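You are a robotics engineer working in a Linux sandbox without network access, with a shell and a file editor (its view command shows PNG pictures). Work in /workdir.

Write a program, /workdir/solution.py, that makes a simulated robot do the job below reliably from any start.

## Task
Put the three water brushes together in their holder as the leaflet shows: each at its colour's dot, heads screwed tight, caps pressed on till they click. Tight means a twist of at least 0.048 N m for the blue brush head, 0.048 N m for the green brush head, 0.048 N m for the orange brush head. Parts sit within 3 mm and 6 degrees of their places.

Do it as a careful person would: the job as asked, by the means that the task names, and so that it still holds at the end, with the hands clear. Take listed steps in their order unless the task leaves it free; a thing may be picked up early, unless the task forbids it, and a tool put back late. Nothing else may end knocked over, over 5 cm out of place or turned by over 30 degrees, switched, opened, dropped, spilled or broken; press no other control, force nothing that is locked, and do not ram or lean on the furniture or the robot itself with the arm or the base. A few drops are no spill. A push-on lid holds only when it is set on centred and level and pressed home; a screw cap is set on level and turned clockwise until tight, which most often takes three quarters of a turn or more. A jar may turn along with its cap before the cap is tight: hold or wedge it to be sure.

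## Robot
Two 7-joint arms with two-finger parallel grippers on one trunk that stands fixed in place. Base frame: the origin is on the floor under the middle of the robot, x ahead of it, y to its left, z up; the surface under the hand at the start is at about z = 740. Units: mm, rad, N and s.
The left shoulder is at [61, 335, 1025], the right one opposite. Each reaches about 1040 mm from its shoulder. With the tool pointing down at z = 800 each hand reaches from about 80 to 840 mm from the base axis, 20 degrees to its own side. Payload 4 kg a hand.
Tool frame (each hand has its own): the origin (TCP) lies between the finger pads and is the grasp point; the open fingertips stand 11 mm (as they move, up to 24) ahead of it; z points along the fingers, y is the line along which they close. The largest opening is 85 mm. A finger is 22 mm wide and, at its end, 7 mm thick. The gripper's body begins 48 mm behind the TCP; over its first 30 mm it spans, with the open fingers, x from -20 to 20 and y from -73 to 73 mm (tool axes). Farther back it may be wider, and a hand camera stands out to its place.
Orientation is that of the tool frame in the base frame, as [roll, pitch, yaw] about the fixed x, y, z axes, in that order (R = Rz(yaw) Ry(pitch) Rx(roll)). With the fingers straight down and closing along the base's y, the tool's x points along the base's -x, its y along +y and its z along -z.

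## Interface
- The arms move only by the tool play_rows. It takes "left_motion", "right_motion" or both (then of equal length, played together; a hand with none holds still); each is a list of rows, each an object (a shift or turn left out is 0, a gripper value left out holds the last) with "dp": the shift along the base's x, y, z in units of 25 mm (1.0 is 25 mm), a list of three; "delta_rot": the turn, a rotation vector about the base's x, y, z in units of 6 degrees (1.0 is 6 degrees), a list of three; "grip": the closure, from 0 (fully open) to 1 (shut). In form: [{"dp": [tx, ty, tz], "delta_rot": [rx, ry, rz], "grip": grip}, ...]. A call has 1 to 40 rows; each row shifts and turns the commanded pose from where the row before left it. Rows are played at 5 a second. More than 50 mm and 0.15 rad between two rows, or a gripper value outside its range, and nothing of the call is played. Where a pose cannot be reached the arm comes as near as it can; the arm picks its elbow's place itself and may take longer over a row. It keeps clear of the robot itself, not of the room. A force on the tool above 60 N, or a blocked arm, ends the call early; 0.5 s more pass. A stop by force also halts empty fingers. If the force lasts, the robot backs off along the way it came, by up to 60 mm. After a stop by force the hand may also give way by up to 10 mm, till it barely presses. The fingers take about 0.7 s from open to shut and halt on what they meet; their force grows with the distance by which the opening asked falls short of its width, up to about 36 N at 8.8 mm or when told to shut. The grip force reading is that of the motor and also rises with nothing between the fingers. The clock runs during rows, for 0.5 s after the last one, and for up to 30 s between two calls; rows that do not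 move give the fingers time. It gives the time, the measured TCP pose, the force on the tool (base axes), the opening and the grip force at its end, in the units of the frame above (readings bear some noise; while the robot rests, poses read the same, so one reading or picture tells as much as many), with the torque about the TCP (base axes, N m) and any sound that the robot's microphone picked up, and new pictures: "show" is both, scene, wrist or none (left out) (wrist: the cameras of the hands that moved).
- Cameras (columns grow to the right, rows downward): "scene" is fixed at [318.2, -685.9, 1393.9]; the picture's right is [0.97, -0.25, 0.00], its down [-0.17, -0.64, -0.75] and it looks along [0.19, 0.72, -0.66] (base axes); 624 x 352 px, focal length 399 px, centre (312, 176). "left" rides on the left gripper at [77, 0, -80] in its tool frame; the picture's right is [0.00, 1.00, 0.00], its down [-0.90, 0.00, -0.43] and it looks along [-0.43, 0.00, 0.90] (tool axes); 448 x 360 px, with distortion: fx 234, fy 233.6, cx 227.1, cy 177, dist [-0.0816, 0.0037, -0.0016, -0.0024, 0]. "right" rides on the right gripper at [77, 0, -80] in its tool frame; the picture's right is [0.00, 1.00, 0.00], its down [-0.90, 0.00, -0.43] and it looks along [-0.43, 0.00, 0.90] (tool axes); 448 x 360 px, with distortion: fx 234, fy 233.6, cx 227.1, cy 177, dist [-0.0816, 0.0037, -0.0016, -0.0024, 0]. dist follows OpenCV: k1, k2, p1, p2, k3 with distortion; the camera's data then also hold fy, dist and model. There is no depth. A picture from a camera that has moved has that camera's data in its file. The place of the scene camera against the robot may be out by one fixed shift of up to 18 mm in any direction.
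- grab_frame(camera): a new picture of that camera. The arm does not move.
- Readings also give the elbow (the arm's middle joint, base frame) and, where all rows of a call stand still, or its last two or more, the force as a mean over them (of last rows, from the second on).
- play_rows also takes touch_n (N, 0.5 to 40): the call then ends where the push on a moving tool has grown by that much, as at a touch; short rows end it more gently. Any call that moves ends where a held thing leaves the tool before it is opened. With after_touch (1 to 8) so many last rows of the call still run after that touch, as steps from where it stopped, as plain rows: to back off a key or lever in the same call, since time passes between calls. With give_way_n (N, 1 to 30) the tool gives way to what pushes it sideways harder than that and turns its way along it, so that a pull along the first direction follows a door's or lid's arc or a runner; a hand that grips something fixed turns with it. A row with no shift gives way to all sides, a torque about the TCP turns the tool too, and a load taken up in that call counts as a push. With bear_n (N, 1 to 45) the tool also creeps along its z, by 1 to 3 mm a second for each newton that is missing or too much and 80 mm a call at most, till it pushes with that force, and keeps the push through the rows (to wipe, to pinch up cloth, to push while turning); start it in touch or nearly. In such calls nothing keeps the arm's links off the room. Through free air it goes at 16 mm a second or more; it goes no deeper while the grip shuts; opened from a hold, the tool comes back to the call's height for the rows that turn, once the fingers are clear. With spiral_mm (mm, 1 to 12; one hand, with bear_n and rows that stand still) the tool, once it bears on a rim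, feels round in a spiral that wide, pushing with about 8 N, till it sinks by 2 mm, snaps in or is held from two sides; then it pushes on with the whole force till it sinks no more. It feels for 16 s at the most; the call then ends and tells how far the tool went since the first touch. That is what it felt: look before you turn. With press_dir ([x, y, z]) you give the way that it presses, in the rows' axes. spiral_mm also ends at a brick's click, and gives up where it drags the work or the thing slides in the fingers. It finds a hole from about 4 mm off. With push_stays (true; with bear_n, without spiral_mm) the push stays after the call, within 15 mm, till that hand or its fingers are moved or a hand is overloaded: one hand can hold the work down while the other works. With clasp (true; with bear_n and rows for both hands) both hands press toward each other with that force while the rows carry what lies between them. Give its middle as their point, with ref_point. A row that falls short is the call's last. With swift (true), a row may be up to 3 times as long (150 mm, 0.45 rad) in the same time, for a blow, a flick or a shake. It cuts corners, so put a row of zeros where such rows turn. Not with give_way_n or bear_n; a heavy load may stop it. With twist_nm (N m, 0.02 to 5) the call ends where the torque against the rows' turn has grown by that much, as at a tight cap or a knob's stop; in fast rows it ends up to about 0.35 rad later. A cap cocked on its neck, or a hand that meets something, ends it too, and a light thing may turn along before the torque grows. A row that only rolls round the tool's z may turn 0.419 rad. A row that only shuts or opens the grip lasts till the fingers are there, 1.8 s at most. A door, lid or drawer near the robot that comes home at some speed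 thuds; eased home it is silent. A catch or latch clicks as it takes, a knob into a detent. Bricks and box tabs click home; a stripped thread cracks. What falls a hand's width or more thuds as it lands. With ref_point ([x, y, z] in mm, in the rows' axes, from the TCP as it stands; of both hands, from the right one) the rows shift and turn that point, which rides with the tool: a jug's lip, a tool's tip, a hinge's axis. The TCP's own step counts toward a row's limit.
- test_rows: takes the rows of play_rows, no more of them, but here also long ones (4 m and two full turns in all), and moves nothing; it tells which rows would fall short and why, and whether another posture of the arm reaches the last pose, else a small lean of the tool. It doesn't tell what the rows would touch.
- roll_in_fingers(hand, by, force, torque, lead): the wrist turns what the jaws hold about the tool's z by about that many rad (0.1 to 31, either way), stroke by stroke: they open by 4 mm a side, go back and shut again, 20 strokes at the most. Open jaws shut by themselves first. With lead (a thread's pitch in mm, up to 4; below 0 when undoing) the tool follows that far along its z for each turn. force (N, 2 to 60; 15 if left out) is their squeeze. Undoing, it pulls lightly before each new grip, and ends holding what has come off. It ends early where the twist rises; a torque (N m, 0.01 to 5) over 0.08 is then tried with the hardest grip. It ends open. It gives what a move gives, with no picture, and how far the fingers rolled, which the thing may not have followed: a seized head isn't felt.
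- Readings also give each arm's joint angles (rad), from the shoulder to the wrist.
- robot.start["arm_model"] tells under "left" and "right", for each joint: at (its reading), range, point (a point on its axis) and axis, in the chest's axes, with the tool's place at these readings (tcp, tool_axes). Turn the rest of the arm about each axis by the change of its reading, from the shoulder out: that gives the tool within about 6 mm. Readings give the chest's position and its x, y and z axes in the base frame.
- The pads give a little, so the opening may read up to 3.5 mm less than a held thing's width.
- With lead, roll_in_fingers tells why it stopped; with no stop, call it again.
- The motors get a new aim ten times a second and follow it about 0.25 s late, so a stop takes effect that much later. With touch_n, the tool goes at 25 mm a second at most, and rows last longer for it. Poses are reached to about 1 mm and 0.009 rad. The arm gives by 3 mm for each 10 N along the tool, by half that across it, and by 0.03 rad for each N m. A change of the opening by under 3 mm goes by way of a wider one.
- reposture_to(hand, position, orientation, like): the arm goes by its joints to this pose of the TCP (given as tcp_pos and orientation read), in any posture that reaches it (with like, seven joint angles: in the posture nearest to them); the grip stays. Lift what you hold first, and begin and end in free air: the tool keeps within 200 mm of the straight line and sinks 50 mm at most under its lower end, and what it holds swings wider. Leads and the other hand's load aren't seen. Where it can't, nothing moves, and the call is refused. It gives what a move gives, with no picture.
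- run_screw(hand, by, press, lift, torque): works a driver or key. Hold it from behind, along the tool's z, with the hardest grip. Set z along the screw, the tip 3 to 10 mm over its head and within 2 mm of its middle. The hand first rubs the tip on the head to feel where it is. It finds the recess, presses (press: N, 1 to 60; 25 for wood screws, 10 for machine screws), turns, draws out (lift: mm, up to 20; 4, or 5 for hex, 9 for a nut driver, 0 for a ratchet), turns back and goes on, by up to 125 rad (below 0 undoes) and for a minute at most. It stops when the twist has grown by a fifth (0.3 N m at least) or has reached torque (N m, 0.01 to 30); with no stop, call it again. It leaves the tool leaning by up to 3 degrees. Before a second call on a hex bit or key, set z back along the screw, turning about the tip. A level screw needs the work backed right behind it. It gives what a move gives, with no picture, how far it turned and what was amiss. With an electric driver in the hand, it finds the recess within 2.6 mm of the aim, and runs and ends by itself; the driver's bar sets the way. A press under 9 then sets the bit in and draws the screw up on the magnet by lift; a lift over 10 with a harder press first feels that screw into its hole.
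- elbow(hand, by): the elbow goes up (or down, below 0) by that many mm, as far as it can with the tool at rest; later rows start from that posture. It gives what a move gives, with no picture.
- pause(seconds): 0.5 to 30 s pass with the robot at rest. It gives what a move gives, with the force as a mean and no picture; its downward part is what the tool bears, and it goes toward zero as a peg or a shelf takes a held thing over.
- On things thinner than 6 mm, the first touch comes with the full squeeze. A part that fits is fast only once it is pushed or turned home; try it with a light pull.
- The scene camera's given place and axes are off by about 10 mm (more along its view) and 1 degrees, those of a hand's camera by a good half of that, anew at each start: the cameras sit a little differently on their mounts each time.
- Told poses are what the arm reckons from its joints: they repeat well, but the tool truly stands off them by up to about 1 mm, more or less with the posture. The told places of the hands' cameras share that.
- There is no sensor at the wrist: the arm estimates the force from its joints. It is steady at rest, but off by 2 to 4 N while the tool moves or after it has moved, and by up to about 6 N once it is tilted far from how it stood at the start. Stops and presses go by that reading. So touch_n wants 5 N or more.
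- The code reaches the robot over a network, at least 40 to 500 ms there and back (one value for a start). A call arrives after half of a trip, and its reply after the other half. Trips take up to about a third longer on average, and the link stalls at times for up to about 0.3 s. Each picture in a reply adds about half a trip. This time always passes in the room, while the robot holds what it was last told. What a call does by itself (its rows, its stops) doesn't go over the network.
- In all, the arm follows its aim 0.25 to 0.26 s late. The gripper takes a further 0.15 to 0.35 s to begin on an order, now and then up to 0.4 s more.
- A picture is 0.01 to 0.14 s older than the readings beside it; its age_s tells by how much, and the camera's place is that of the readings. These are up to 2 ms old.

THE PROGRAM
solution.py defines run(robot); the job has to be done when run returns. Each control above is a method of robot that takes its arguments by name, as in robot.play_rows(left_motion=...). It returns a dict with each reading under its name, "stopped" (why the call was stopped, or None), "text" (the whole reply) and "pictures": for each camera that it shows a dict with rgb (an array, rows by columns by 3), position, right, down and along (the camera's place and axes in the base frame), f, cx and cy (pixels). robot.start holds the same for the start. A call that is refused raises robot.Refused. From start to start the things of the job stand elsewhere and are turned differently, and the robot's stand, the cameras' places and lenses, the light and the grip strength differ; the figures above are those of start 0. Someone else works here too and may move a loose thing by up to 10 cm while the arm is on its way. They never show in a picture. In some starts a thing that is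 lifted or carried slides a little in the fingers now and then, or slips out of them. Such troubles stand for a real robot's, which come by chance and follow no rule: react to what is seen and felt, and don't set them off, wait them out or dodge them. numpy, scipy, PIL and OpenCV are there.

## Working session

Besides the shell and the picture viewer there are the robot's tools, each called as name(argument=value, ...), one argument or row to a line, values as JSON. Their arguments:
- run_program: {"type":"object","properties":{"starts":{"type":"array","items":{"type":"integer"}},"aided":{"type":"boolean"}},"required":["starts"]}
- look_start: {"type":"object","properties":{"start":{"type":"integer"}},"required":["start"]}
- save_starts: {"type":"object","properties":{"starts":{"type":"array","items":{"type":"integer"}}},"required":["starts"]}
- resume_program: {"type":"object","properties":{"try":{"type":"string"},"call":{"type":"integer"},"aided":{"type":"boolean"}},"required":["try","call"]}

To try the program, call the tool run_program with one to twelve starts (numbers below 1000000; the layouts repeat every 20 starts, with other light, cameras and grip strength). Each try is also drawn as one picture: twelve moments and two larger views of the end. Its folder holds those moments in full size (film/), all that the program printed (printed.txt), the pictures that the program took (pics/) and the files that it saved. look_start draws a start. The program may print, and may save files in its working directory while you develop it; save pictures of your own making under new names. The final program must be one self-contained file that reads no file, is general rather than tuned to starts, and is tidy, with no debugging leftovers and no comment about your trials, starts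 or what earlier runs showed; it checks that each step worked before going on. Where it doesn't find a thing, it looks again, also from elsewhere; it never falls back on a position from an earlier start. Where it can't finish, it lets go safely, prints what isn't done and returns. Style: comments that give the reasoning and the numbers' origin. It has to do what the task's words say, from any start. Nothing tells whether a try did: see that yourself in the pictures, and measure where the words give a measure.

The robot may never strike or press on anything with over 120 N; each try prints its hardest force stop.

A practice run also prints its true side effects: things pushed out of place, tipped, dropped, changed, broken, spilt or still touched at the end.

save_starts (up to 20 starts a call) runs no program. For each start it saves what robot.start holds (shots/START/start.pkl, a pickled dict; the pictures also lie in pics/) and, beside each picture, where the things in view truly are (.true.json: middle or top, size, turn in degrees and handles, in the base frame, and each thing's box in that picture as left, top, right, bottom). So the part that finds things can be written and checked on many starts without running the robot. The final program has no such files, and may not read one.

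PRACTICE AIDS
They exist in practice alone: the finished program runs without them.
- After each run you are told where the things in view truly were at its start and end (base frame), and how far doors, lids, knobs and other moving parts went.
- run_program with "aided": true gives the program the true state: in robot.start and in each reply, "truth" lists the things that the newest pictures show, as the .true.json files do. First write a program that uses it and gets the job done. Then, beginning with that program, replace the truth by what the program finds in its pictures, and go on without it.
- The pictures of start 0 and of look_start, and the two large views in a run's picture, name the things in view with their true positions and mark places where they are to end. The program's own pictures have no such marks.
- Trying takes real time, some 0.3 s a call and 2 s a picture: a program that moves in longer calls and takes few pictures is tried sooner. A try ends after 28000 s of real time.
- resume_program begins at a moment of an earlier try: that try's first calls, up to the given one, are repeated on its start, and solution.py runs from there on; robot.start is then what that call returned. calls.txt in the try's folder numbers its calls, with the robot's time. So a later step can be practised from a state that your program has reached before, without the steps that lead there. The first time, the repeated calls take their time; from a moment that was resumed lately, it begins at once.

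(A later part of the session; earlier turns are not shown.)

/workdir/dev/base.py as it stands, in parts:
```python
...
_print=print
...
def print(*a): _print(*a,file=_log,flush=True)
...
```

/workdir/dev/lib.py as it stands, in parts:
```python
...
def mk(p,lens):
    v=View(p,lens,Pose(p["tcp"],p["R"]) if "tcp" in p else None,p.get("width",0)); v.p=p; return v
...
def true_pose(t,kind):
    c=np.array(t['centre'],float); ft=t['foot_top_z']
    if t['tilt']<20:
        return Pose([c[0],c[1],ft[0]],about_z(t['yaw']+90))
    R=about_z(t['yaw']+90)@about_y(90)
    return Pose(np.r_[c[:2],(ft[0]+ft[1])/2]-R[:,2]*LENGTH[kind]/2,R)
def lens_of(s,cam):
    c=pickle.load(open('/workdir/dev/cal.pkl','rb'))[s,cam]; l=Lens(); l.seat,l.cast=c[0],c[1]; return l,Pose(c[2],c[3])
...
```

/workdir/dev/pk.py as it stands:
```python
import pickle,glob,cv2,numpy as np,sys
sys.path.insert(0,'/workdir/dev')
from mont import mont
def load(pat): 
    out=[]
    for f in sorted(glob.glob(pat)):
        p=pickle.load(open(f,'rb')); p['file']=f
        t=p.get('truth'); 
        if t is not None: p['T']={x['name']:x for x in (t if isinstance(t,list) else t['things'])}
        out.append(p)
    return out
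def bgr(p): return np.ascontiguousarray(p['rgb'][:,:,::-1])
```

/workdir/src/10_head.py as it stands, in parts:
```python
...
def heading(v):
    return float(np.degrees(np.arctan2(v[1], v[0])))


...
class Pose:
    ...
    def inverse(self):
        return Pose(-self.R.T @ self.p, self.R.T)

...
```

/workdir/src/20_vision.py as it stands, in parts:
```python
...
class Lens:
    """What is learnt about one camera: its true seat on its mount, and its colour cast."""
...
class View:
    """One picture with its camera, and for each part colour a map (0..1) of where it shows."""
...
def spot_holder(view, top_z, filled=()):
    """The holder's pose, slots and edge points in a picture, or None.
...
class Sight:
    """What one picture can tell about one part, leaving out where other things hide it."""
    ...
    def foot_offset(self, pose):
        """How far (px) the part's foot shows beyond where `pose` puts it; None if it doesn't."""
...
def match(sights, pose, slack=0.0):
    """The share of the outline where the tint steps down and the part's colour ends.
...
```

```bash
cd /workdir && cat dev/base.py > solution.py && cat >> solution.py <<'E'
def run(robot):
    import time
    _print(robot.start['arm_model']['left']); _print([k for k in robot.start])
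    def t(rows,h='left'):
        try:
            r=robot.test_rows(**{h+'_motion':rows}); _print({k:v for k,v in r.items()})
        except robot.Refused as e: _print('REFUSED',e)
    t([{'dp':[2,0,-6]},{'delta_rot':[0,0,15]}])
    t([{'dp':[2,0,-6]},{'delta_rot':[0,0,-15]},{'delta_rot':[0,0,-15]}])
    t([{'dp':[2,0,-6]},{'dp':[16,0,0]},{'dp':[-16,0,0]}])
    t([{'dp':[0,-14,0]}])
    t([{'delta_rot':[0,0,20]}]*7)
    t([{'delta_rot':[0,0,35]}])
    r=robot.play_rows(left_motion=[{'dp':[0,0,-1]},{}],show='wrist'); _print({k:v for k,v in r.items() if k not in('pictures',)}, {k:v for k,v in r['pictures']['left'].items() if k!='rgb'})
E
cat > /tmp/m.py <<'E'
exec(open('/workdir/dev/lib.py').read())
import json
for s in range(20):
    st=pickle.load(open(f'shots/{s}/start.pkl','rb')); T={}
    for f in glob.glob(f'shots/{s}/pics/*.true.json'):
        t=json.load(open(f)); t=t if isinstance(t,list) else t['things']
        for x in t: T[x['name']]=x
    H=np.array(T['brush holder']['centre'])+[0,0,17]; o=[]
    for c in('scene','left','right'):
        g=spot_holder(View(st['pictures'][c],Lens(),None,85),792)
        o.append(None if g is None else np.round(np.r_[g[0].p-H,heading(g[0].R[:,0]),g[1]['blue']]).astype(int).tolist())
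    print(s,H,o,np.round(np.degrees([st['left_joint angles'][6],st['right_joint angles'][6]])),st['left_tcp_pos'],st['right_tcp_pos'])
E
python3 /tmp/m.py
```

```text
0 [535. -30. 792.] [[1, 11, 0, 0, 60], [3, 0, 6, 0, 60], [-5, 4, 2, 1, 60]] [142. 141.] [448.2, 104.1, 1070.1] [405.0, -217.3, 1090.8]
1 [485. -80. 792.] [[-15, -9, 6, -1, 60], [4, -6, -2, 0, 60], None] [ 143. -146.] [452.7, 80.8, 1107.6] [436.1, -435.6, 1073.4]
2 [535. -30. 792.] [None, [-1, 0, -2, 0, 60], [-5, -5, -1, 0, 60]] [140. 140.] [453.4, 71.1, 1083.8] [475.5, -263.1, 1056.6]
3 [485.  20. 792.] [[-2, -11, 16, -1, 60], [5, 5, -2, 0, 60], [2, 1, -4, 0, 60]] [148. 141.] [501.9, 209.2, 1007.4] [497.3, -219.5, 1064.4]
4 [435.  70. 792.] [None, [-1, -2, 0, 0, 60], None] [132. 140.] [413.9, 201.1, 1105.0] [492.0, -231.0, 1025.6]
5 [435. -30. 792.] [None, [1, 3, -8, -1, 60], None] [141. 137.] [452.1, 83.6, 1051.4] [443.6, -314.4, 1040.2]
6 [485. -30. 792.] [[-14, 6, 0, 0, 60], [-6, -5, -5, 0, 60], [-3, 2, -4, 0, 60]] [144. 131.] [538.7, 68.3, 1070.4] [392.4, -239.8, 1106.5]
7 [535. -30. 792.] [None, [-5, -5, -9, 0, 60], [-7, 3, -5, 0, 60]] [146. 137.] [429.4, 164.4, 1080.0] [415.6, -195.7, 1080.7]
8 [485. -80. 792.] [[11, 13, 2, 0, 60], [-2, 2, 0, 0, 60], None] [ 143. -151.] [542.3, 42.5, 1071.4] [490.3, -391.1, 1028.1]
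9 [485.  70. 792.] [[6, 0, 4, 0, 60], [-2, -5, 2, 0, 60], None] [153. 143.] [501.2, 210.1, 1033.5] [485.8, -244.3, 1073.3]
10 [435. 120. 792.] [[-18, -12, 3, 0, 60], None, [4, -1, 2, 0, 60]] [158. 139.] [481.4, 355.2, 1018.9] [457.9, -45.7, 1011.8]
11 [435. 120. 792.] [[10, -1, 4, 0, 60], [-5, 3, -3, 0, 60], None] [155. 145.] [487.5, 239.8, 1027.8] [528.9, -126.0, 1018.3]
12 [535.  70. 792.] [None, [-8, -3, 6, 1, 60], [-5, -2, -1, 0, 60]] [147. 141.] [426.9, 170.7, 1073.9] [438.5, -138.2, 1085.2]
13 [485. -30. 792.] [[30, -14, 17, -1, 60], None, None] [ 142. -153.] [448.9, 98.9, 1105.4] [555.7, -385.3, 1025.6]
14 [535. -80. 792.] [[-9, 0, -6, 1, 60], [-12, -13, 5, 0, 60], [-4, 6, 2, 0, 60]] [141. 143.] [443.3, 123.0, 1051.8] [456.9, -293.7, 1054.2]
15 [585. -80. 792.] [None, [1, -3, -5, 0, 60], [-1, 3, -2, 1, 60]] [ 141. -156.] [454.5, 69.2, 1061.4] [515.7, -356.8, 1031.4]
16 [535.  70. 792.] [None, [9, 4, -7, 0, 60], [-3, 8, 7, -1, 60]] [156. 142.] [412.5, 201.6, 1105.5] [444.2, -120.5, 1073.3]
17 [535. 120. 792.] [[9, -22, -1, 0, 60], None, [5, 1, -10, 0, 60]] [-142.  141.] [536.9, 405.1, 1025.2] [452.0, -84.1, 1075.2]
18 [435. -30. 792.] [[6, -3, 6, 0, 60], [4, 0, 0, 1, 60], None] [141. 137.] [453.2, 81.0, 1074.1] [443.7, -314.1, 1042.6]
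19 [535. -80. 792.] [None, [5, 1, -2, 0, 60], None] [ 147. -156.] [525.6, 137.6, 1029.5] [509.3, -366.6, 1026.4]
```

run_program(
  starts=[0],
  aided=true,
)

```text
start 0: the program ran to its end; ended at 2 s after 7 calls; force stops 0; side effects: none; picture: runs/009_start0/film.png
truly, at the start (base frame, mm): blue brush barrel middle [514.0, 210.0, 764.0], turned -90.0 degrees; green brush barrel middle [514.0, 280.0, 764.0], turned -90.0 degrees; orange brush barrel middle [514.0, 140.0, 764.0], turned -90.0 degrees; blue brush head middle [425.0, -373.0, 784.0], turned 124.0 degrees; blue brush cap middle [480.0, -232.0, 779.0], turned -74.0 degrees; green brush head middle [465.0, -200.0, 784.0], turned -90.0 degrees; green brush cap middle [536.0, -347.0, 779.0], turned 142.0 degrees; orange brush head middle [441.0, -305.0, 784.0], turned 77.0 degrees; orange brush cap middle [642.0, -192.0, 779.0], turned 71.0 degrees; brush holder middle [535.0, -30.0, 775.0], turned -90.0 degrees; drawing board middle [510.0, -30.0, 757.0], turned -90.0 degrees
truly, at the end (base frame, mm): blue brush barrel middle [514.0, 210.0, 764.0], turned -90.0 degrees; green brush barrel middle [514.0, 280.0, 764.0], turned -90.0 degrees; orange brush barrel middle [514.0, 140.0, 764.0], turned -90.0 degrees; blue brush head middle [425.0, -373.0, 784.0], turned 124.0 degrees; blue brush cap middle [480.0, -232.0, 779.0], turned -74.0 degrees; green brush head middle [465.0, -200.0, 784.0], turned -90.0 degrees; green brush cap middle [536.0, -347.0, 779.0], turned 142.0 degrees; orange brush head middle [441.0, -305.0, 784.0], turned 77.0 degrees; orange brush cap middle [642.0, -192.0, 779.0], turned 71.0 degrees; brush holder middle [535.0, -30.0, 775.0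], turned -90.0 degrees; drawing board middle [510.0, -30.0, 757.0], turned -90.0 degrees; water brush leaflet middle [813.0, -35.0, 873.0], turned -90.0 degrees
e': [0.3, 0.0, 0.4], 'right_ft_torque': [-0.01, 0.06, -0.07], 'right_grip_width': 85.0, 'right_grasp_force': 0.2, 'right_joint angles': [-0.632, 0.346, -1.3, 1.557, 0.335, 1.492, 2.466], 'right_elbow': [165.1, -418.9, 1423.0], "left joints allow a turn about the tool's z of": [1.396, -5.934], 'chest position': [0.1, 0.0, 1024.9], 'chest axes': [[1.0, 0.0, 0.0], [0.0, 1.0, 0.0], [0.0, 0.0, 1.0]], 'truth': [{'name': 'blue brush barrel', 'centre': [514.0, 210.0, 764.0], 'size': [16.0, 13.0, 99.0], 'yaw': -90.0, 'tilt': 90, 'foot_top_z': [758.0, 771.0]}, {'name': 'green brush barrel', 'centre': [514.0, 280.0, 764.0], 'size': [16.0, 13.0, 99.0], 'yaw': -90.0, 'tilt': 90, 'foot_top_z': [758.0, 771.0]}, {'name': 'orange brush barrel', 'centre': [514.0, 140.0, 764.0], 'size': [16.0, 13.0, 99.0], 'yaw': -90.0, 'tilt': 90, 'foot_top_z': [758.0, 771.0]}, {'name': 'blue brush head', 'centre': [425.0, -373.0, 784.0], 'size': [15.0, 15.0, 52.0], 'yaw': 124.0, 'tilt': 0, 'foot_top_z': [758.0, 810.0]}, {'name': 'blue brush cap', 'centre': [480.0, -232.0, 779.0], 'size': [14.0, 14.0, 42.0], 'yaw': -74.0, 'tilt': 0, 'foot_top_z': [758.0, 800.0]}, {'name': 'green brush head', 'centre': [465.0, -200.0, 784.0], 'size': [15.0, 15.0, 52.0], 'yaw': -90.0, 'tilt': 0, 'foot_top_z': [758.0, 810.0]}, {'name': 'green brush cap', 'centre': [536.0, -347.0, 779.0], 'size': [14.0, 14.0, 42.0], 'yaw': 142.0, 'tilt': 0, 'foot_top_z': [758.0, 800.0]}, {'name': 'orange brush head', 'centre': [441.0, -305.0, 784.0], 'size': [15.0, 15.0, 52.0], 'yaw': 77.0, 'tilt': 0, 'foot_top_z': [758.0, 810.0]}, {'name': 'orange brush cap', 'centre': [642.0, -192.0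, 779.0], 'size': [14.0, 14.0, 42.0], 'yaw': 71.0, 'tilt': 0, 'foot_top_z': [758.0, 800.0]}, {'name': 'brush holder', 'centre': [535.0, -30.0, 775.0], 'size': [180.0, 56.0, 34.0], 'yaw': -90.0, 'tilt': 0, 'foot_top_z': [758.0, 792.0]}, {'name': 'drawing board', 'centre': [510.0, -30.0, 757.0], 'size': [760.0, 330.0, 34.0], 'yaw': -90.0, 'tilt': 0, 'foot_top_z': [740.0, 774.0]}, {'name': 'water brush leaflet', 'centre': [813.0, -35.0, 873.0], 'size': [420.0, 193.0, 265.0], 'yaw': -90.0, 'tilt': 0, 'foot_top_z': [740.0, 1005.0]}]} {'position': array([ 370.7,  104.2, 1124.2]), 'right': array([-0.0012,  1.    ,  0.0005]), 'down': array([0.9021, 0.0009, 0.4317]), 'along': array([ 0.4317,  0.001 , -0.9021]), 'f': 234.0, 'cx': 227.1, 'cy': 177.0, 'fy': 233.6, 'dist': array([-0.0816,  0.0037, -0.0016, -0.0024,  0.    ]), 'model': 'radial', 'age_s': 0.037}
```

```bash
cd /workdir && cut -c1-1500 runs/009_start0/printed.txt | head -12
```

```text
{'at': [0.22323, 0.37106, -0.45483, 1.36171, 0.16266, 1.44443, 2.46912], 'range': [[-3.05433, 3.05433], [-2.19911, 2.19911], [-3.05433, 3.05433], [0.03491, 2.53073], [-3.05433, 3.05433], [-2.04204, 2.04204], [-3.05433, 3.05433]], 'point': [[60.0, 330.0, -128.4], [61.2, 335.2, 0.0], [137.0, 324.6, 196.1], [207.6, 302.7, 393.1], [365.7, 169.0, 368.1], [447.9, 103.5, 354.8], [448.0, 103.5, 187.4]], 'axis': [[0.0, 0.0, -1.0], [0.2214, 0.9752, 0.0], [0.3536, -0.0803, 0.9319], [0.5982, 0.7854, -0.1593], [0.7769, -0.6171, -0.1251], [0.6221, 0.7829, 0.0014], [0.0015, 0.0006, -1.0]], 'slides': [False, False, False, False, False, False, False], 'tcp': [448.2, 103.6, 45.3], 'tool_axes': [[-1.0, -0.001, -0.0015], [-0.001, 1.0, 0.0006], [0.0015, 0.0006, -1.0]]}
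['stopped', 'text', 'clock', 'left_tcp_pos', 'left_orientation', 'left_contact_force', 'left_ft_torque', 'left_grip_width', 'left_grasp_force', 'left_joint angles', 'left_elbow', 'right_tcp_pos', 'right_orientation', 'right_contact_force', 'right_ft_torque', 'right_grip_width', 'right_grasp_force', 'right_joint angles', 'right_elbow', 'chest position', 'chest axes', 'truth', 'pictures', 'arm_model']
{'stopped': None, 'text': 'every row is in reach', 'every row is in reach': '', 'truth': [{'name': 'blue brush barrel', 'centre': [514.0, 210.0, 764.0], 'size': [16.0, 13.0, 99.0], 'yaw': -90.0, 'tilt': 90, 'foot_top_z': [758.0, 771.0]}, {'name': 'green brush barrel', 'centre': [514.0, 280.0, 764.0], 'size': [16.0, 13.0, 99.0], 'yaw': -90.0, 'tilt': 90, 'foot_top_z': [758.0, 771.0]}, {'name': 'orange brush barrel', 'centre': [514.0, 140.0, 764.0], 'size': [16.0, 13.0, 99.0], 'yaw': -90.0, 'tilt': 90, 'foot_top_z': [758.0, 771.0]}, {'name': 'blue brush head', 'centre': [425.0, -373.0, 784.0], 'size': [15.0, 15.0, 52.0], 'yaw': 124.0, 'tilt': 0, 'foot_top_z': [758.0, 810.0]}, {'name': 'blue brush cap', 'centre': [480.0, -232.0, 779.0], 'size': [14.0, 14.0, 42.0], 'yaw': -74.0, 'tilt': 0, 'foot_top_z': [758.0, 800.0]}, {'name': 'green brush head', 'centre': [465.0, -200.0, 784.0], 'size': [15.0, 15.0, 52.0], 'yaw': -90.0, 'tilt': 0, 'foot_top_z': [758.0, 810.0]}, {'name': 'green brush cap', 'centre': [536.0, -347.0, 779.0], 'size': [14.0, 14.0, 42.0], 'yaw': 142.0, 'tilt': 0, 'foot_top_z': [758.0, 800.0]}, {'name': 'orange brush head', 'centre': [441.0, -305.0, 784.0], 'size': [15.0, 15.0, 52.0], 'yaw': 77.0, 'tilt': 0, 'foot_top_z': [758.0, 810.0]}, {'name': 'orange brush cap', 'centre': [642.0, -192.0, 779.0], 'size': [14.0, 14.0, 42.0], 'yaw': 71.0, 'tilt': 0, 'foot_top_z': [758.0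, 800.0]}, {'name': 'brush holder', 'centre': [535.0, -30.0, 775.0], 'size': [180.0, 56.0, 34.0],
{'stopped': None, 'text': 'left hand would fall short: row 2, 3 (row 2: joint 6, 7 at its end (1 is at the shoulder); short by 2.0 mm and 0.157 rad; another posture of the arm reaches the last pose)', 'left hand would fall short': 'row 2, 3 (row 2: joint 6, 7 at its end (1 is at the shoulder); short by 2.0 mm and 0.157 rad; another posture of the arm reaches the last pose)', 'truth': [{'name': 'blue brush barrel', 'centre': [514.0, 210.0, 764.0], 'size': [16.0, 13.0, 99.0], 'yaw': -90.0, 'tilt': 90, 'foot_top_z': [758.0, 771.0]}, {'name': 'green brush barrel', 'centre': [514.0, 280.0, 764.0], 'size': [16.0, 13.0, 99.0], 'yaw': -90.0, 'tilt': 90, 'foot_top_z': [758.0, 771.0]}, {'name': 'orange brush barrel', 'centre': [514.0, 140.0, 764.0], 'size': [16.0, 13.0, 99.0], 'yaw': -90.0, 'tilt': 90, 'foot_top_z': [758.0, 771.0]}, {'name': 'blue brush head', 'centre': [425.0, -373.0, 784.0], 'size': [15.0, 15.0, 52.0], 'yaw': 124.0, 'tilt': 0, 'foot_top_z': [758.0, 810.0]}, {'name': 'blue brush cap', 'centre': [480.0, -232.0, 779.0], 'size': [14.0, 14.0, 42.0], 'yaw': -74.0, 'tilt': 0, 'foot_top_z': [758.0, 800.0]}, {'name': 'green brush head', 'centre': [465.0, -200.0, 784.0], 'size': [15.0, 15.0, 52.0], 'yaw': -90.0, 'tilt': 0, 'foot_top_z': [758.0, 810.0]}, {'name': 'green brush cap', 'centre': [536.0, -347.0, 779.0], 'size': [14.0, 14.0, 42.0], 'yaw': 142.0, 'tilt': 0, 'foot_top_z': [758.0, 800.0]}, {'name': 'orange brush head', 'centre': [441.0, -305.0, 784.0], 'size': [15.0, 15
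{'stopped': None, 'text': 'left hand would fall short: row 2, 3 (row 2: joint 4 at its end (1 is at the shoulder); short by 168.0 mm and 0.0 rad; another posture of the arm reaches the last pose)', 'left hand would fall short': 'row 2, 3 (row 2: joint 4 at its end (1 is at the shoulder); short by 168.0 mm and 0.0 rad; another posture of the arm reaches the last pose)', 'truth': [{'name': 'blue brush barrel', 'centre': [514.0, 210.0, 764.0], 'size': [16.0, 13.0, 99.0], 'yaw': -90.0, 'tilt': 90, 'foot_top_z': [758.0, 771.0]}, {'name': 'green brush barrel', 'centre': [514.0, 280.0, 764.0], 'size': [16.0, 13.0, 99.0], 'yaw': -90.0, 'tilt': 90, 'foot_top_z': [758.0, 771.0]}, {'name': 'orange brush barrel', 'centre': [514.0, 140.0, 764.0], 'size': [16.0, 13.0, 99.0], 'yaw': -90.0, 'tilt': 90, 'foot_top_z': [758.0, 771.0]}, {'name': 'blue brush head', 'centre': [425.0, -373.0, 784.0], 'size': [15.0, 15.0, 52.0], 'yaw': 124.0, 'tilt': 0, 'foot_top_z': [758.0, 810.0]}, {'name': 'blue brush cap', 'centre': [480.0, -232.0, 779.0], 'size': [14.0, 14.0, 42.0], 'yaw': -74.0, 'tilt': 0, 'foot_top_z': [758.0, 800.0]}, {'name': 'green brush head', 'centre': [465.0, -200.0, 784.0], 'size': [15.0, 15.0, 52.0], 'yaw': -90.0, 'tilt': 0, 'foot_top_z': [758.0, 810.0]}, {'name': 'green brush cap', 'centre': [536.0, -347.0, 779.0], 'size': [14.0, 14.0, 42.0], 'yaw': 142.0, 'tilt': 0, 'foot_top_z': [758.0, 800.0]}, {'name': 'orange brush head', 'centre': [441.0, -305.0, 784.0], 'size': [15.0, 15.0, 52
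{'stopped': None, 'text': 'left hand would fall short: row 1 (row 1: the arm would meet the other arm; short by 117.0 mm and 0.0 rad; no clear posture reaches the last pose from here; it does with the tool turned by [-0.524, 0.0, 0.0] rad about the base axes)', 'left hand would fall short': 'row 1 (row 1: the arm would meet the other arm; short by 117.0 mm and 0.0 rad; no clear posture reaches the last pose from here; it does with the tool turned by [-0.524, 0.0, 0.0] rad about the base axes)', 'truth': [{'name': 'blue brush barrel', 'centre': [514.0, 210.0, 764.0], 'size': [16.0, 13.0, 99.0], 'yaw': -90.0, 'tilt': 90, 'foot_top_z': [758.0, 771.0]}, {'name': 'green brush barrel', 'centre': [514.0, 280.0, 764.0], 'size': [16.0, 13.0, 99.0], 'yaw': -90.0, 'tilt': 90, 'foot_top_z': [758.0, 771.0]}, {'name': 'orange brush barrel', 'centre': [514.0, 140.0, 764.0], 'size': [16.0, 13.0, 99.0], 'yaw': -90.0, 'tilt': 90, 'foot_top_z': [758.0, 771.0]}, {'name': 'blue brush head', 'centre': [425.0, -373.0, 784.0], 'size': [15.0, 15.0, 52.0], 'yaw': 124.0, 'tilt': 0, 'foot_top_z': [758.0, 810.0]}, {'name': 'blue brush cap', 'centre': [480.0, -232.0, 779.0], 'size': [14.0, 14.0, 42.0], 'yaw': -74.0, 'tilt': 0, 'foot_top_z': [758.0, 800.0]}, {'name': 'green brush head', 'centre': [465.0, -200.0, 784.0], 'size': [15.0, 15.0, 52.0], 'yaw': -90.0, 'tilt': 0, 'foot_top_z': [758.0, 810.0]}, {'name': 'green brush cap', 'centre': [536.0, -347.0, 779.0], 'size': [14.0, 14.0, 42.0], 'yaw': 142.0, '
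{'stopped': None, 'text': 'left hand would fall short: row 4, 5, 7 (row 4: joint 6, 7 at its end (1 is at the shoulder); short by 1.0 mm and 1.745 rad; another posture of the arm reaches the last pose)', 'left hand would fall short': 'row 4, 5, 7 (row 4: joint 6, 7 at its end (1 is at the shoulder); short by 1.0 mm and 1.745 rad; another posture of the arm reaches the last pose)', 'truth': [{'name': 'blue brush barrel', 'centre': [514.0, 210.0, 764.0], 'size': [16.0, 13.0, 99.0], 'yaw': -90.0, 'tilt': 90, 'foot_top_z': [758.0, 771.0]}, {'name': 'green brush barrel', 'centre': [514.0, 280.0, 764.0], 'size': [16.0, 13.0, 99.0], 'yaw': -90.0, 'tilt': 90, 'foot_top_z': [758.0, 771.0]}, {'name': 'orange brush barrel', 'centre': [514.0, 140.0, 764.0], 'size': [16.0, 13.0, 99.0], 'yaw': -90.0, 'tilt': 90, 'foot_top_z': [758.0, 771.0]}, {'name': 'blue brush head', 'centre': [425.0, -373.0, 784.0], 'size': [15.0, 15.0, 52.0], 'yaw': 124.0, 'tilt': 0, 'foot_top_z': [758.0, 810.0]}, {'name': 'blue brush cap', 'centre': [480.0, -232.0, 779.0], 'size': [14.0, 14.0, 42.0], 'yaw': -74.0, 'tilt': 0, 'foot_top_z': [758.0, 800.0]}, {'name': 'green brush head', 'centre': [465.0, -200.0, 784.0], 'size': [15.0, 15.0, 52.0], 'yaw': -90.0, 'tilt': 0, 'foot_top_z': [758.0, 810.0]}, {'name': 'green brush cap', 'centre': [536.0, -347.0, 779.0], 'size': [14.0, 14.0, 42.0], 'yaw': 142.0, 'tilt': 0, 'foot_top_z': [758.0, 800.0]}, {'name': 'orange brush head', 'centre': [441.0, -305.0, 784.0], 'size': [15
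{'stopped': None, 'text': 'every row is in reach', 'every row is in reach': '', 'truth': [{'name': 'blue brush barrel', 'centre': [514.0, 210.0, 764.0], 'size': [16.0, 13.0, 99.0], 'yaw': -90.0, 'tilt': 90, 'foot_top_z': [758.0, 771.0]}, {'name': 'green brush barrel', 'centre': [514.0, 280.0, 764.0], 'size': [16.0, 13.0, 99.0], 'yaw': -90.0, 'tilt': 90, 'foot_top_z': [758.0, 771.0]}, {'name': 'orange brush barrel', 'centre': [514.0, 140.0, 764.0], 'size': [16.0, 13.0, 99.0], 'yaw': -90.0, 'tilt': 90, 'foot_top_z': [758.0, 771.0]}, {'name': 'blue brush head', 'centre': [425.0, -373.0, 784.0], 'size': [15.0, 15.0, 52.0], 'yaw': 124.0, 'tilt': 0, 'foot_top_z': [758.0, 810.0]}, {'name': 'blue brush cap', 'centre': [480.0, -232.0, 779.0], 'size': [14.0, 14.0, 42.0], 'yaw': -74.0, 'tilt': 0, 'foot_top_z': [758.0, 800.0]}, {'name': 'green brush head', 'centre': [465.0, -200.0, 784.0], 'size': [15.0, 15.0, 52.0], 'yaw': -90.0, 'tilt': 0, 'foot_top_z': [758.0, 810.0]}, {'name': 'green brush cap', 'centre': [536.0, -347.0, 779.0], 'size': [14.0, 14.0, 42.0], 'yaw': 142.0, 'tilt': 0, 'foot_top_z': [758.0, 800.0]}, {'name': 'orange brush head', 'centre': [441.0, -305.0, 784.0], 'size': [15.0, 15.0, 52.0], 'yaw': 77.0, 'tilt': 0, 'foot_top_z': [758.0, 810.0]}, {'name': 'orange brush cap', 'centre': [642.0, -192.0, 779.0], 'size': [14.0, 14.0, 42.0], 'yaw': 71.0, 'tilt': 0, 'foot_top_z': [758.0, 800.0]}, {'name': 'brush holder', 'centre': [535.0, -30.0, 775.0], 'size': [180.0, 56.0, 34.0],
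{'stopped': None, 'text': "clock: 1.8\nleft_tcp_pos: [447.8, 103.7, 1045.2]\nleft_orientation: [3.139, 0.0, -3.14]\nleft_contact_force: [0.6, 0.5, -0.5]\nleft_ft_torque: [0.05, 0.16, 0.02]\nleft_grip_width: 85.0\nleft_grasp_force: 0.1\nleft_joint angles: [0.22, 0.382, -0.456, 1.428, 0.169, 1.37, 2.461]\nleft_elbow: [212.0, 301.8, 1416.1]\nright_tcp_pos: [405.0, -217.3, 1090.8]\nright_orientation: [-3.142, 0.002, -3.14]\nright_contact_force: [0.3, 0.0, 0.4]\nright_ft_torque: [-0.01, 0.06, -0.07]\nright_grip_width: 85.0\nright_grasp_force: 0.2\nright_joint angles: [-0.632, 0.346, -1.3, 1.557, 0.335, 1.492, 2.466]\nright_elbow: [165.1, -418.9, 1423.0]\nleft joints allow a turn about the tool's z of: [1.396, -5.934]\nchest position: [0.1, 0.0, 1024.9]\nchest axes: [[1.0, 0.0, 0.0], [0.0, 1.0, 0.0], [0.0, 0.0, 1.0]]", 'clock': 1.8, 'left_tcp_pos': [447.8, 103.7, 1045.2], 'left_orientation': [3.139, 0.0, -3.14], 'left_contact_force': [0.6, 0.5, -0.5], 'left_ft_torque': [0.05, 0.16, 0.02], 'left_grip_width': 85.0, 'left_grasp_force': 0.1, 'left_joint angles': [0.22, 0.382, -0.456, 1.428, 0.169, 1.37, 2.461], 'left_elbow': [212.0, 301.8, 1416.1], 'right_tcp_pos': [405.0, -217.3, 1090.8], 'right_orientation': [-3.142, 0.002, -3.14], 'right_contact_force': [0.3, 0.0, 0.4], 'right_ft_torque': [-0.01, 0.06, -0.07], 'right_grip_width': 85.0, 'right_grasp_force': 0.2, 'right_joint angles': [-0.632, 0.346, -1.3, 1.557, 0.335, 1.492, 2.466], 'right_elbow': [165.1, -418.9, 1423.0], "left join
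```

```bash
cd /workdir && cat > dev/t5.py <<'E'
exec(open('/workdir/dev/lib.py').read())
for s in (13,14,1,5,7,10,15,17):
    sc=Scene(); lens,H=lens_of(s,'right'); sc.holder=H; sc.slot=dict(zip(COLOURS,SLOTS))
    ps=load(f'runs/008_start{s}/p*.pkl'); o=[]
    for i,p in enumerate(ps):
        if p['name']!='held': continue
        nm=min((n for n in p['T'] if n.endswith(('head','cap'))),key=lambda n:np.linalg.norm(np.array(p['T'][n]['centre'])[:2]-p['tcp'][:2]))
        col,_,kind=nm.split(); part=sc.part(kind,col)
        v0=mk(ps[i-1],lens); v=mk(p,lens); w=mk(ps[i+1],lens)
        P=sc.refit([Sight(sc,v0,part)],true_pose(p['T'][nm],kind)); held=v.tool.inverse()*P; held.p[1]=0
        a=Sight(sc,v,part); b=Sight(sc,w,part); A=v.tool*held; B=w.tool*held
        f=lambda x:'None' if x is None else f'{x:.1f}'
        o.append(f"{col[0]}{kind[0]} {f(a.foot_offset(A))}>{f(b.foot_offset(B))} m{match([a],A):.2f}>{match([b],B):.2f} w{p['width']}>{ps[i+1]['width']}")
    print(s,' | '.join(o))
E
python3 dev/t5.py; grep -h -A1 "go.*!!\|!!" runs/007_start18/log.txt | head -30
```

```text
13 oh 1.1>0.2 m0.62>0.66 w14.7>14.7 | gh 1.0>0.3 m0.47>0.47 w14.7>14.7 | bh 1.3>1.2 m0.52>0.52 w14.7>14.7 | oc 0.7>1.3 m0.61>0.51 w14.1>14.1 | bc -0.1>-1.0 m0.68>0.60 w13.6>13.6
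14 oh 0.2>0.6 m0.71>0.57 w14.8>14.8 | gh 0.0>-0.3 m0.66>0.70 w14.8>14.8 | oc -0.4>-0.7 m0.87>0.77 w13.7>13.7 | gc -0.2>0.9 m0.76>0.67 w13.7>13.7 | bc 0.0>-0.9 m0.87>0.87 w14.0>14.0
1 oh 0.7>0.6 m0.61>0.54 w14.8>14.8 | gh 1.1>1.3 m0.52>0.43 w14.8>14.8 | bh 1.2>0.7 m0.43>0.46 w14.8>14.8 | oc 0.3>0.3 m0.74>0.72 w13.5>13.5 | gc 0.5>0.1 m0.75>0.86 w13.5>13.5 | bc 0.1>1.6 m0.80>0.64 w14.0>14.0
5 oh -0.0>0.1 m0.68>0.58 w14.8>14.8 | gh 0.0>-0.6 m0.68>0.63 w14.8>14.8 | bh -0.5>-0.0 m0.65>0.64 w14.8>14.8 | oc -0.4>0.2 m0.77>0.57 w13.6>13.6 | gc -0.4>-0.2 m0.82>0.81 w13.6>13.6 | bc -0.1>-0.0 m0.80>0.58 w14.0>14.0
7 oh 0.2>-0.6 m0.66>0.65 w14.7>14.7 | gh 0.2>-0.8 m0.83>0.56 w14.7>14.7 | bh 0.2>-0.1 m0.46>0.49 w14.7>14.7 | oc 0.0>0.4 m0.80>0.65 w14.1>14.1 | gc -0.3>-0.2 m0.83>0.83 w13.6>13.6 | bc -0.5>6.9 m0.83>0.40 w14.1>14.1
10 oh 0.7>0.2 m0.65>0.67 w14.7>14.7 | gh 0.8>1.2 m0.54>0.55 w14.7>14.7 | bh 0.0>0.4 m0.64>0.62 w14.7>14.7 | oc 0.1>-1.0 m0.68>0.71 w13.5>13.5 | gc 0.0>-0.6 m0.80>0.70 w14.1>14.1 | bc 0.1>-0.3 m0.86>0.84 w13.5>13.5
15 oh 1.4>0.9 m0.62>0.66 w14.8>14.8 | gh 0.8>1.3 m0.49>0.60 w14.8>14.8 | bh 1.0>2.1 m0.63>0.50 w14.8>14.8 | oc 0.5>0.8 m0.82>0.61 w14.0>14.0 | gc 0.8>1.2 m0.69>0.53 w14.0>14.0 | bc 0.5>-0.0 m0.88>0.86 w14.0>14.0
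17 oh 0.5>0.3 m0.58>0.53 w14.8>14.8 | gh 0.6>0.8 m0.51>0.56 w14.8>14.8 | bh 1.0>0.6 m0.54>0.50 w14.8>14.8 | oc -0.4>-0.7 m0.89>0.86 w13.7>13.7 | gc 0.4>-0.9 m0.48>0.80 w13.7>13.7 | bc 0.0>-0.8 m0.61>0.83 w14.0>13.7
    !! fingers rolled: 6.248 strokes: 6 stopped: the twist at the wrist rose to the torque asked for
   head [435.0, 31.0, 882.0] -107.0 0 barrel [435.0, 31.0, 815.0] -103.0 0 rel 356.0
--
    !! fingers rolled: 0.035 strokes: 2 stopped: the twist at the wrist rose to the torque asked for
   head [435.0, 31.0, 882.0] -115.0 0 barrel [435.0, 31.0, 815.0] -104.0 0 rel 349.0
--
    !! fingers rolled: 0.035 strokes: 2 stopped: the twist at the wrist rose to the torque asked for
   head [435.0, 30.0, 882.0] -118.0 0 barrel [435.0, 31.0, 815.0] -104.0 0 rel 346.0
--
    !! fingers rolled: 0.209 strokes: 2 stopped: the twist at the wrist rose to the torque asked for
   head [435.0, -29.0, 882.0] 97.0 0 barrel [435.0, -29.0, 815.0] -104.0 0 rel 201.0
--
    !! fingers rolled: 0.157 strokes: 2 stopped: the twist at the wrist rose to the torque asked for
   head [435.0, -29.0, 882.0] 97.0 0 barrel [435.0, -29.0, 815.0] -104.0 0 rel 201.0
--
    !! fingers rolled: 0.314 strokes: 2 stopped: the twist at the wrist rose to the torque asked for
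   head [435.0, -29.0, 882.0] 97.0 0 barrel [435.0, -29.0, 815.0] -104.0 0 rel 201.0
--
    !! fingers rolled: 0.14 strokes: 2 stopped: the twist at the wrist rose to the torque asked for
   head [435.0, -29.0, 882.0] 97.0 0 barrel [435.0, -29.0, 815.0] -104.0 0 rel 201.0
--
    !! fingers rolled: 0.367 strokes: 2 stopped: the twist at the wrist rose to the torque asked for
   head [435.0, -29.0, 882.0] 98.0 0 barrel [435.0, -29.0, 815.0] -103.0 0 rel 201.0
--
    !! fingers rolled: 2.007 strokes: 3
   head [435.0, -29.0, 882.0] 106.0 0 barrel [435.0, -29.0, 815.0] -95.0 0 rel 201.0
--
    !! fingers rolled: 2.007 strokes: 3
   head [435.0, -29.0, 882.0] 101.0 0 barrel [435.0, -29.0, 815.0] -100.0 0 rel 201.0
--
```

```bash
cd /workdir && grep -h -B2 -A1 "heard" runs/00[5-7]_start18/log.txt | cut -c1-260 | head -12; grep -h -B1 "force on the tool" runs/00[4-8]_start*/log.txt | cut -c1-230 | head -40
```

```text
play right [434.4  31.2 906.9] -> [434.7  31.5 910.9] ae [ 0.1 -0.1  0.1] F [-0.1, 1.1, 9.6] T [-0.2, 0.12, -0.12] w 14.1 37.2 t 633.6
play right [434.4  31.2 905.4] -> [434.4  31.1 910.1] ae [-0.1 -0.2 -0.1] F [0.2, 0.7, 9.7] T [-0.26, 0.08, -0.04] w 14.1 36.8 t 635.0 
    !! heard: snap
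play right [434.4  31.2 903.9] -> [434.6  31.1 910. ] ae [-0.  -0.2 -0.1] F [-0.1, 0.7, 13.0] T [-0.08, 0.12, 0.0] w 14.1 36.4 t 636.3
--
play right [438.4 -28.3 907.1] -> [439.2 -28.1 911. ] ae [ 0.2 -0.2  0.1] F [0.4, 0.4, 7.9] T [-0.09, 0.08, -0.12] w 13.7 37.2 t 678.6
play right [438.4 -28.3 905.6] -> [438.6 -28.3 909.8] ae [ 0.1  0.  -0. ] F [-0.5, 0.4, 10.3] T [-0.18, 0.28, -0.14] w 13.7 37.1 t 679.9 
    !! heard: snap
play right [438.4 -28.3 904.1] -> [438.8 -28.2 909.8] ae [ 0.1  0.  -0. ] F [-0.9, 0.2, 12.1] T [-0.16, 0.34, -0.08] w 13.7 36.8 t 681.3
go right [434. -90. 880.] -> [434.3 -88.9 888.8] ae [-0. -0.  0.] F [0.6, 0.1, 1.1] T [-0.14, 0.13, -0.1] w 14.8 36.6 t 104.6 
    !! stopped in row 9 (right hand): the force on the tool changed by as much as was asked; the commanded pose now lies on the row's line, as far along as the tool got
--
go right [435. -29. 880.] -> [434.6 -28.8 889. ] ae [ 0.1 -0.1  0.3] F [-0.1, 0.6, 1.7] T [-0.17, -0.05, 0.06] w 14.8 37.0 t 172.5 
    !! stopped in row 9 (right hand): the force on the tool changed by as much as was asked; the commanded pose now lies on the row's line, as far along as the tool got
--
go right [435.  31. 880.] -> [435.5  30.8 889.3] ae [ 0.1 -0.  -0.1] F [-0.6, 0.8, 1.5] T [-0.17, -0.1, 0.02] w 14.8 37.1 t 303.9 
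    !! stopped in row 9 (right hand): the force on the tool changed by as much as was asked; the commanded pose now lies on the row's line, as far along as the tool got
--
go right [435.  31. 905.] -> [434.4  31.2 911.4] ae [-0.   0.3 -0. ] F [0.3, 1.4, 3.2] T [-0.19, 0.12, -0.09] w 14.1 36.8 t 629.3 
    !! stopped in row 16 (right hand): the force on the tool changed by as much as was asked; the commanded pose now lies on the row's line, as far along as the tool got
--
go right [437. -29. 905.] -> [438.4 -28.3 911.6] ae [-0.1  0.1  0.1] F [0.6, 0.9, 1.6] T [-0.21, 0.03, 0.0] w 13.7 36.5 t 674.2 
    !! stopped in row 16 (right hand): the force on the tool changed by as much as was asked; the commanded pose now lies on the row's line, as far along as the tool got
--
play right [438.4 -28.3 892.1] -> [439.4 -29.5 909.8] ae [ 0.2 -0.1 -0. ] F [-0.3, 1.3, 1.9] T [-0.29, 0.1, 0.1] w 13.7 37.5 t 709.9 
    !! stopped in row 7 (right hand): the force on the tool changed by as much as was asked; the commanded pose now lies on the row's line, as far along as the tool got
--
go right [ 351. -298.  784.] -> [ 351.  -298.8  788.8] ae [ 0.  -0.1  0. ] F [1.4, -0.1, 1.1] T [-0.01, 0.37, 0.0] w 14.8 30.7 t 64.5 
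    !! stopped in row 7 (right hand): the force on the tool changed by as much as was asked; the commanded pose now lies on the row's line, as far along as the tool got
--
go right [ 343. -194.  784.] -> [ 343.2 -193.2  789.3] ae [-0.1  0.1  0. ] F [0.4, -0.1, -0.1] T [-0.01, 0.16, 0.0] w 14.8 31.4 t 82.9 
    !! stopped in row 7 (right hand): the force on the tool changed by as much as was asked; the commanded pose now lies on the row's line, as far along as the tool got
--
go right [ 370. -367.  784.] -> [ 369.8 -367.3  789.4] ae [ 0.  -0.2  0.1] F [0.2, 0.1, 0.6] T [0.05, 0.05, 0.0] w 14.8 30.1 t 102.7 
    !! stopped in row 7 (right hand): the force on the tool changed by as much as was asked; the commanded pose now lies on the row's line, as far along as the tool got
--
go right [ 510. -280.  795.] -> [ 510.7 -280.2  799.8] ae [ 0.2  0.4 -0.3] F [0.9, -0.4, 0.6] T [0.06, 0.25, 0.1] w 13.5 30.5 t 122.0 
    !! stopped in row 7 (right hand): the force on the tool changed by as much as was asked; the commanded pose now lies on the row's line, as far along as the tool got
--
go right [ 400. -398.  795.] -> [ 399.4 -397.4  799.8] ae [-0.  -0.3 -0. ] F [-0.3, -0.3, 0.9] T [0.09, 0.01, -0.02] w 13.5 30.6 t 141.8 
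    !! stopped in row 7 (right hand): the force on the tool changed by as much as was asked; the commanded pose now lies on the row's line, as far along as the tool got
--
go right [ 463. -329.  795.] -> [ 463.  -329.4  800. ] ae [-0.   0.1 -0. ] F [-0.3, 0.6, 0.5] T [-0.17, -0.02, 0.12] w 14.0 30.8 t 160.8 
    !! stopped in row 7 (right hand): the force on the tool changed by as much as was asked; the commanded pose now lies on the row's line, as far along as the tool got
--
go right [279. -30. 784.] -> [277.8 -28.6 789.5] ae [ 0.   0.2 -0.3] F [1.7, -0.5, -0.1] T [0.09, 0.31, 0.03] w 14.7 25.2 t 60.0 
    !! stopped in row 7 (right hand): the force on the tool changed by as much as was asked; the commanded pose now lies on the row's line, as far along as the tool got
--
go right [339.  35. 784.] -> [339.4  34.6 788.5] ae [-0.1 -0.1  0.1] F [0.5, -1.2, -1.1] T [0.18, 0.15, 0.04] w 14.7 25.4 t 74.4 
```

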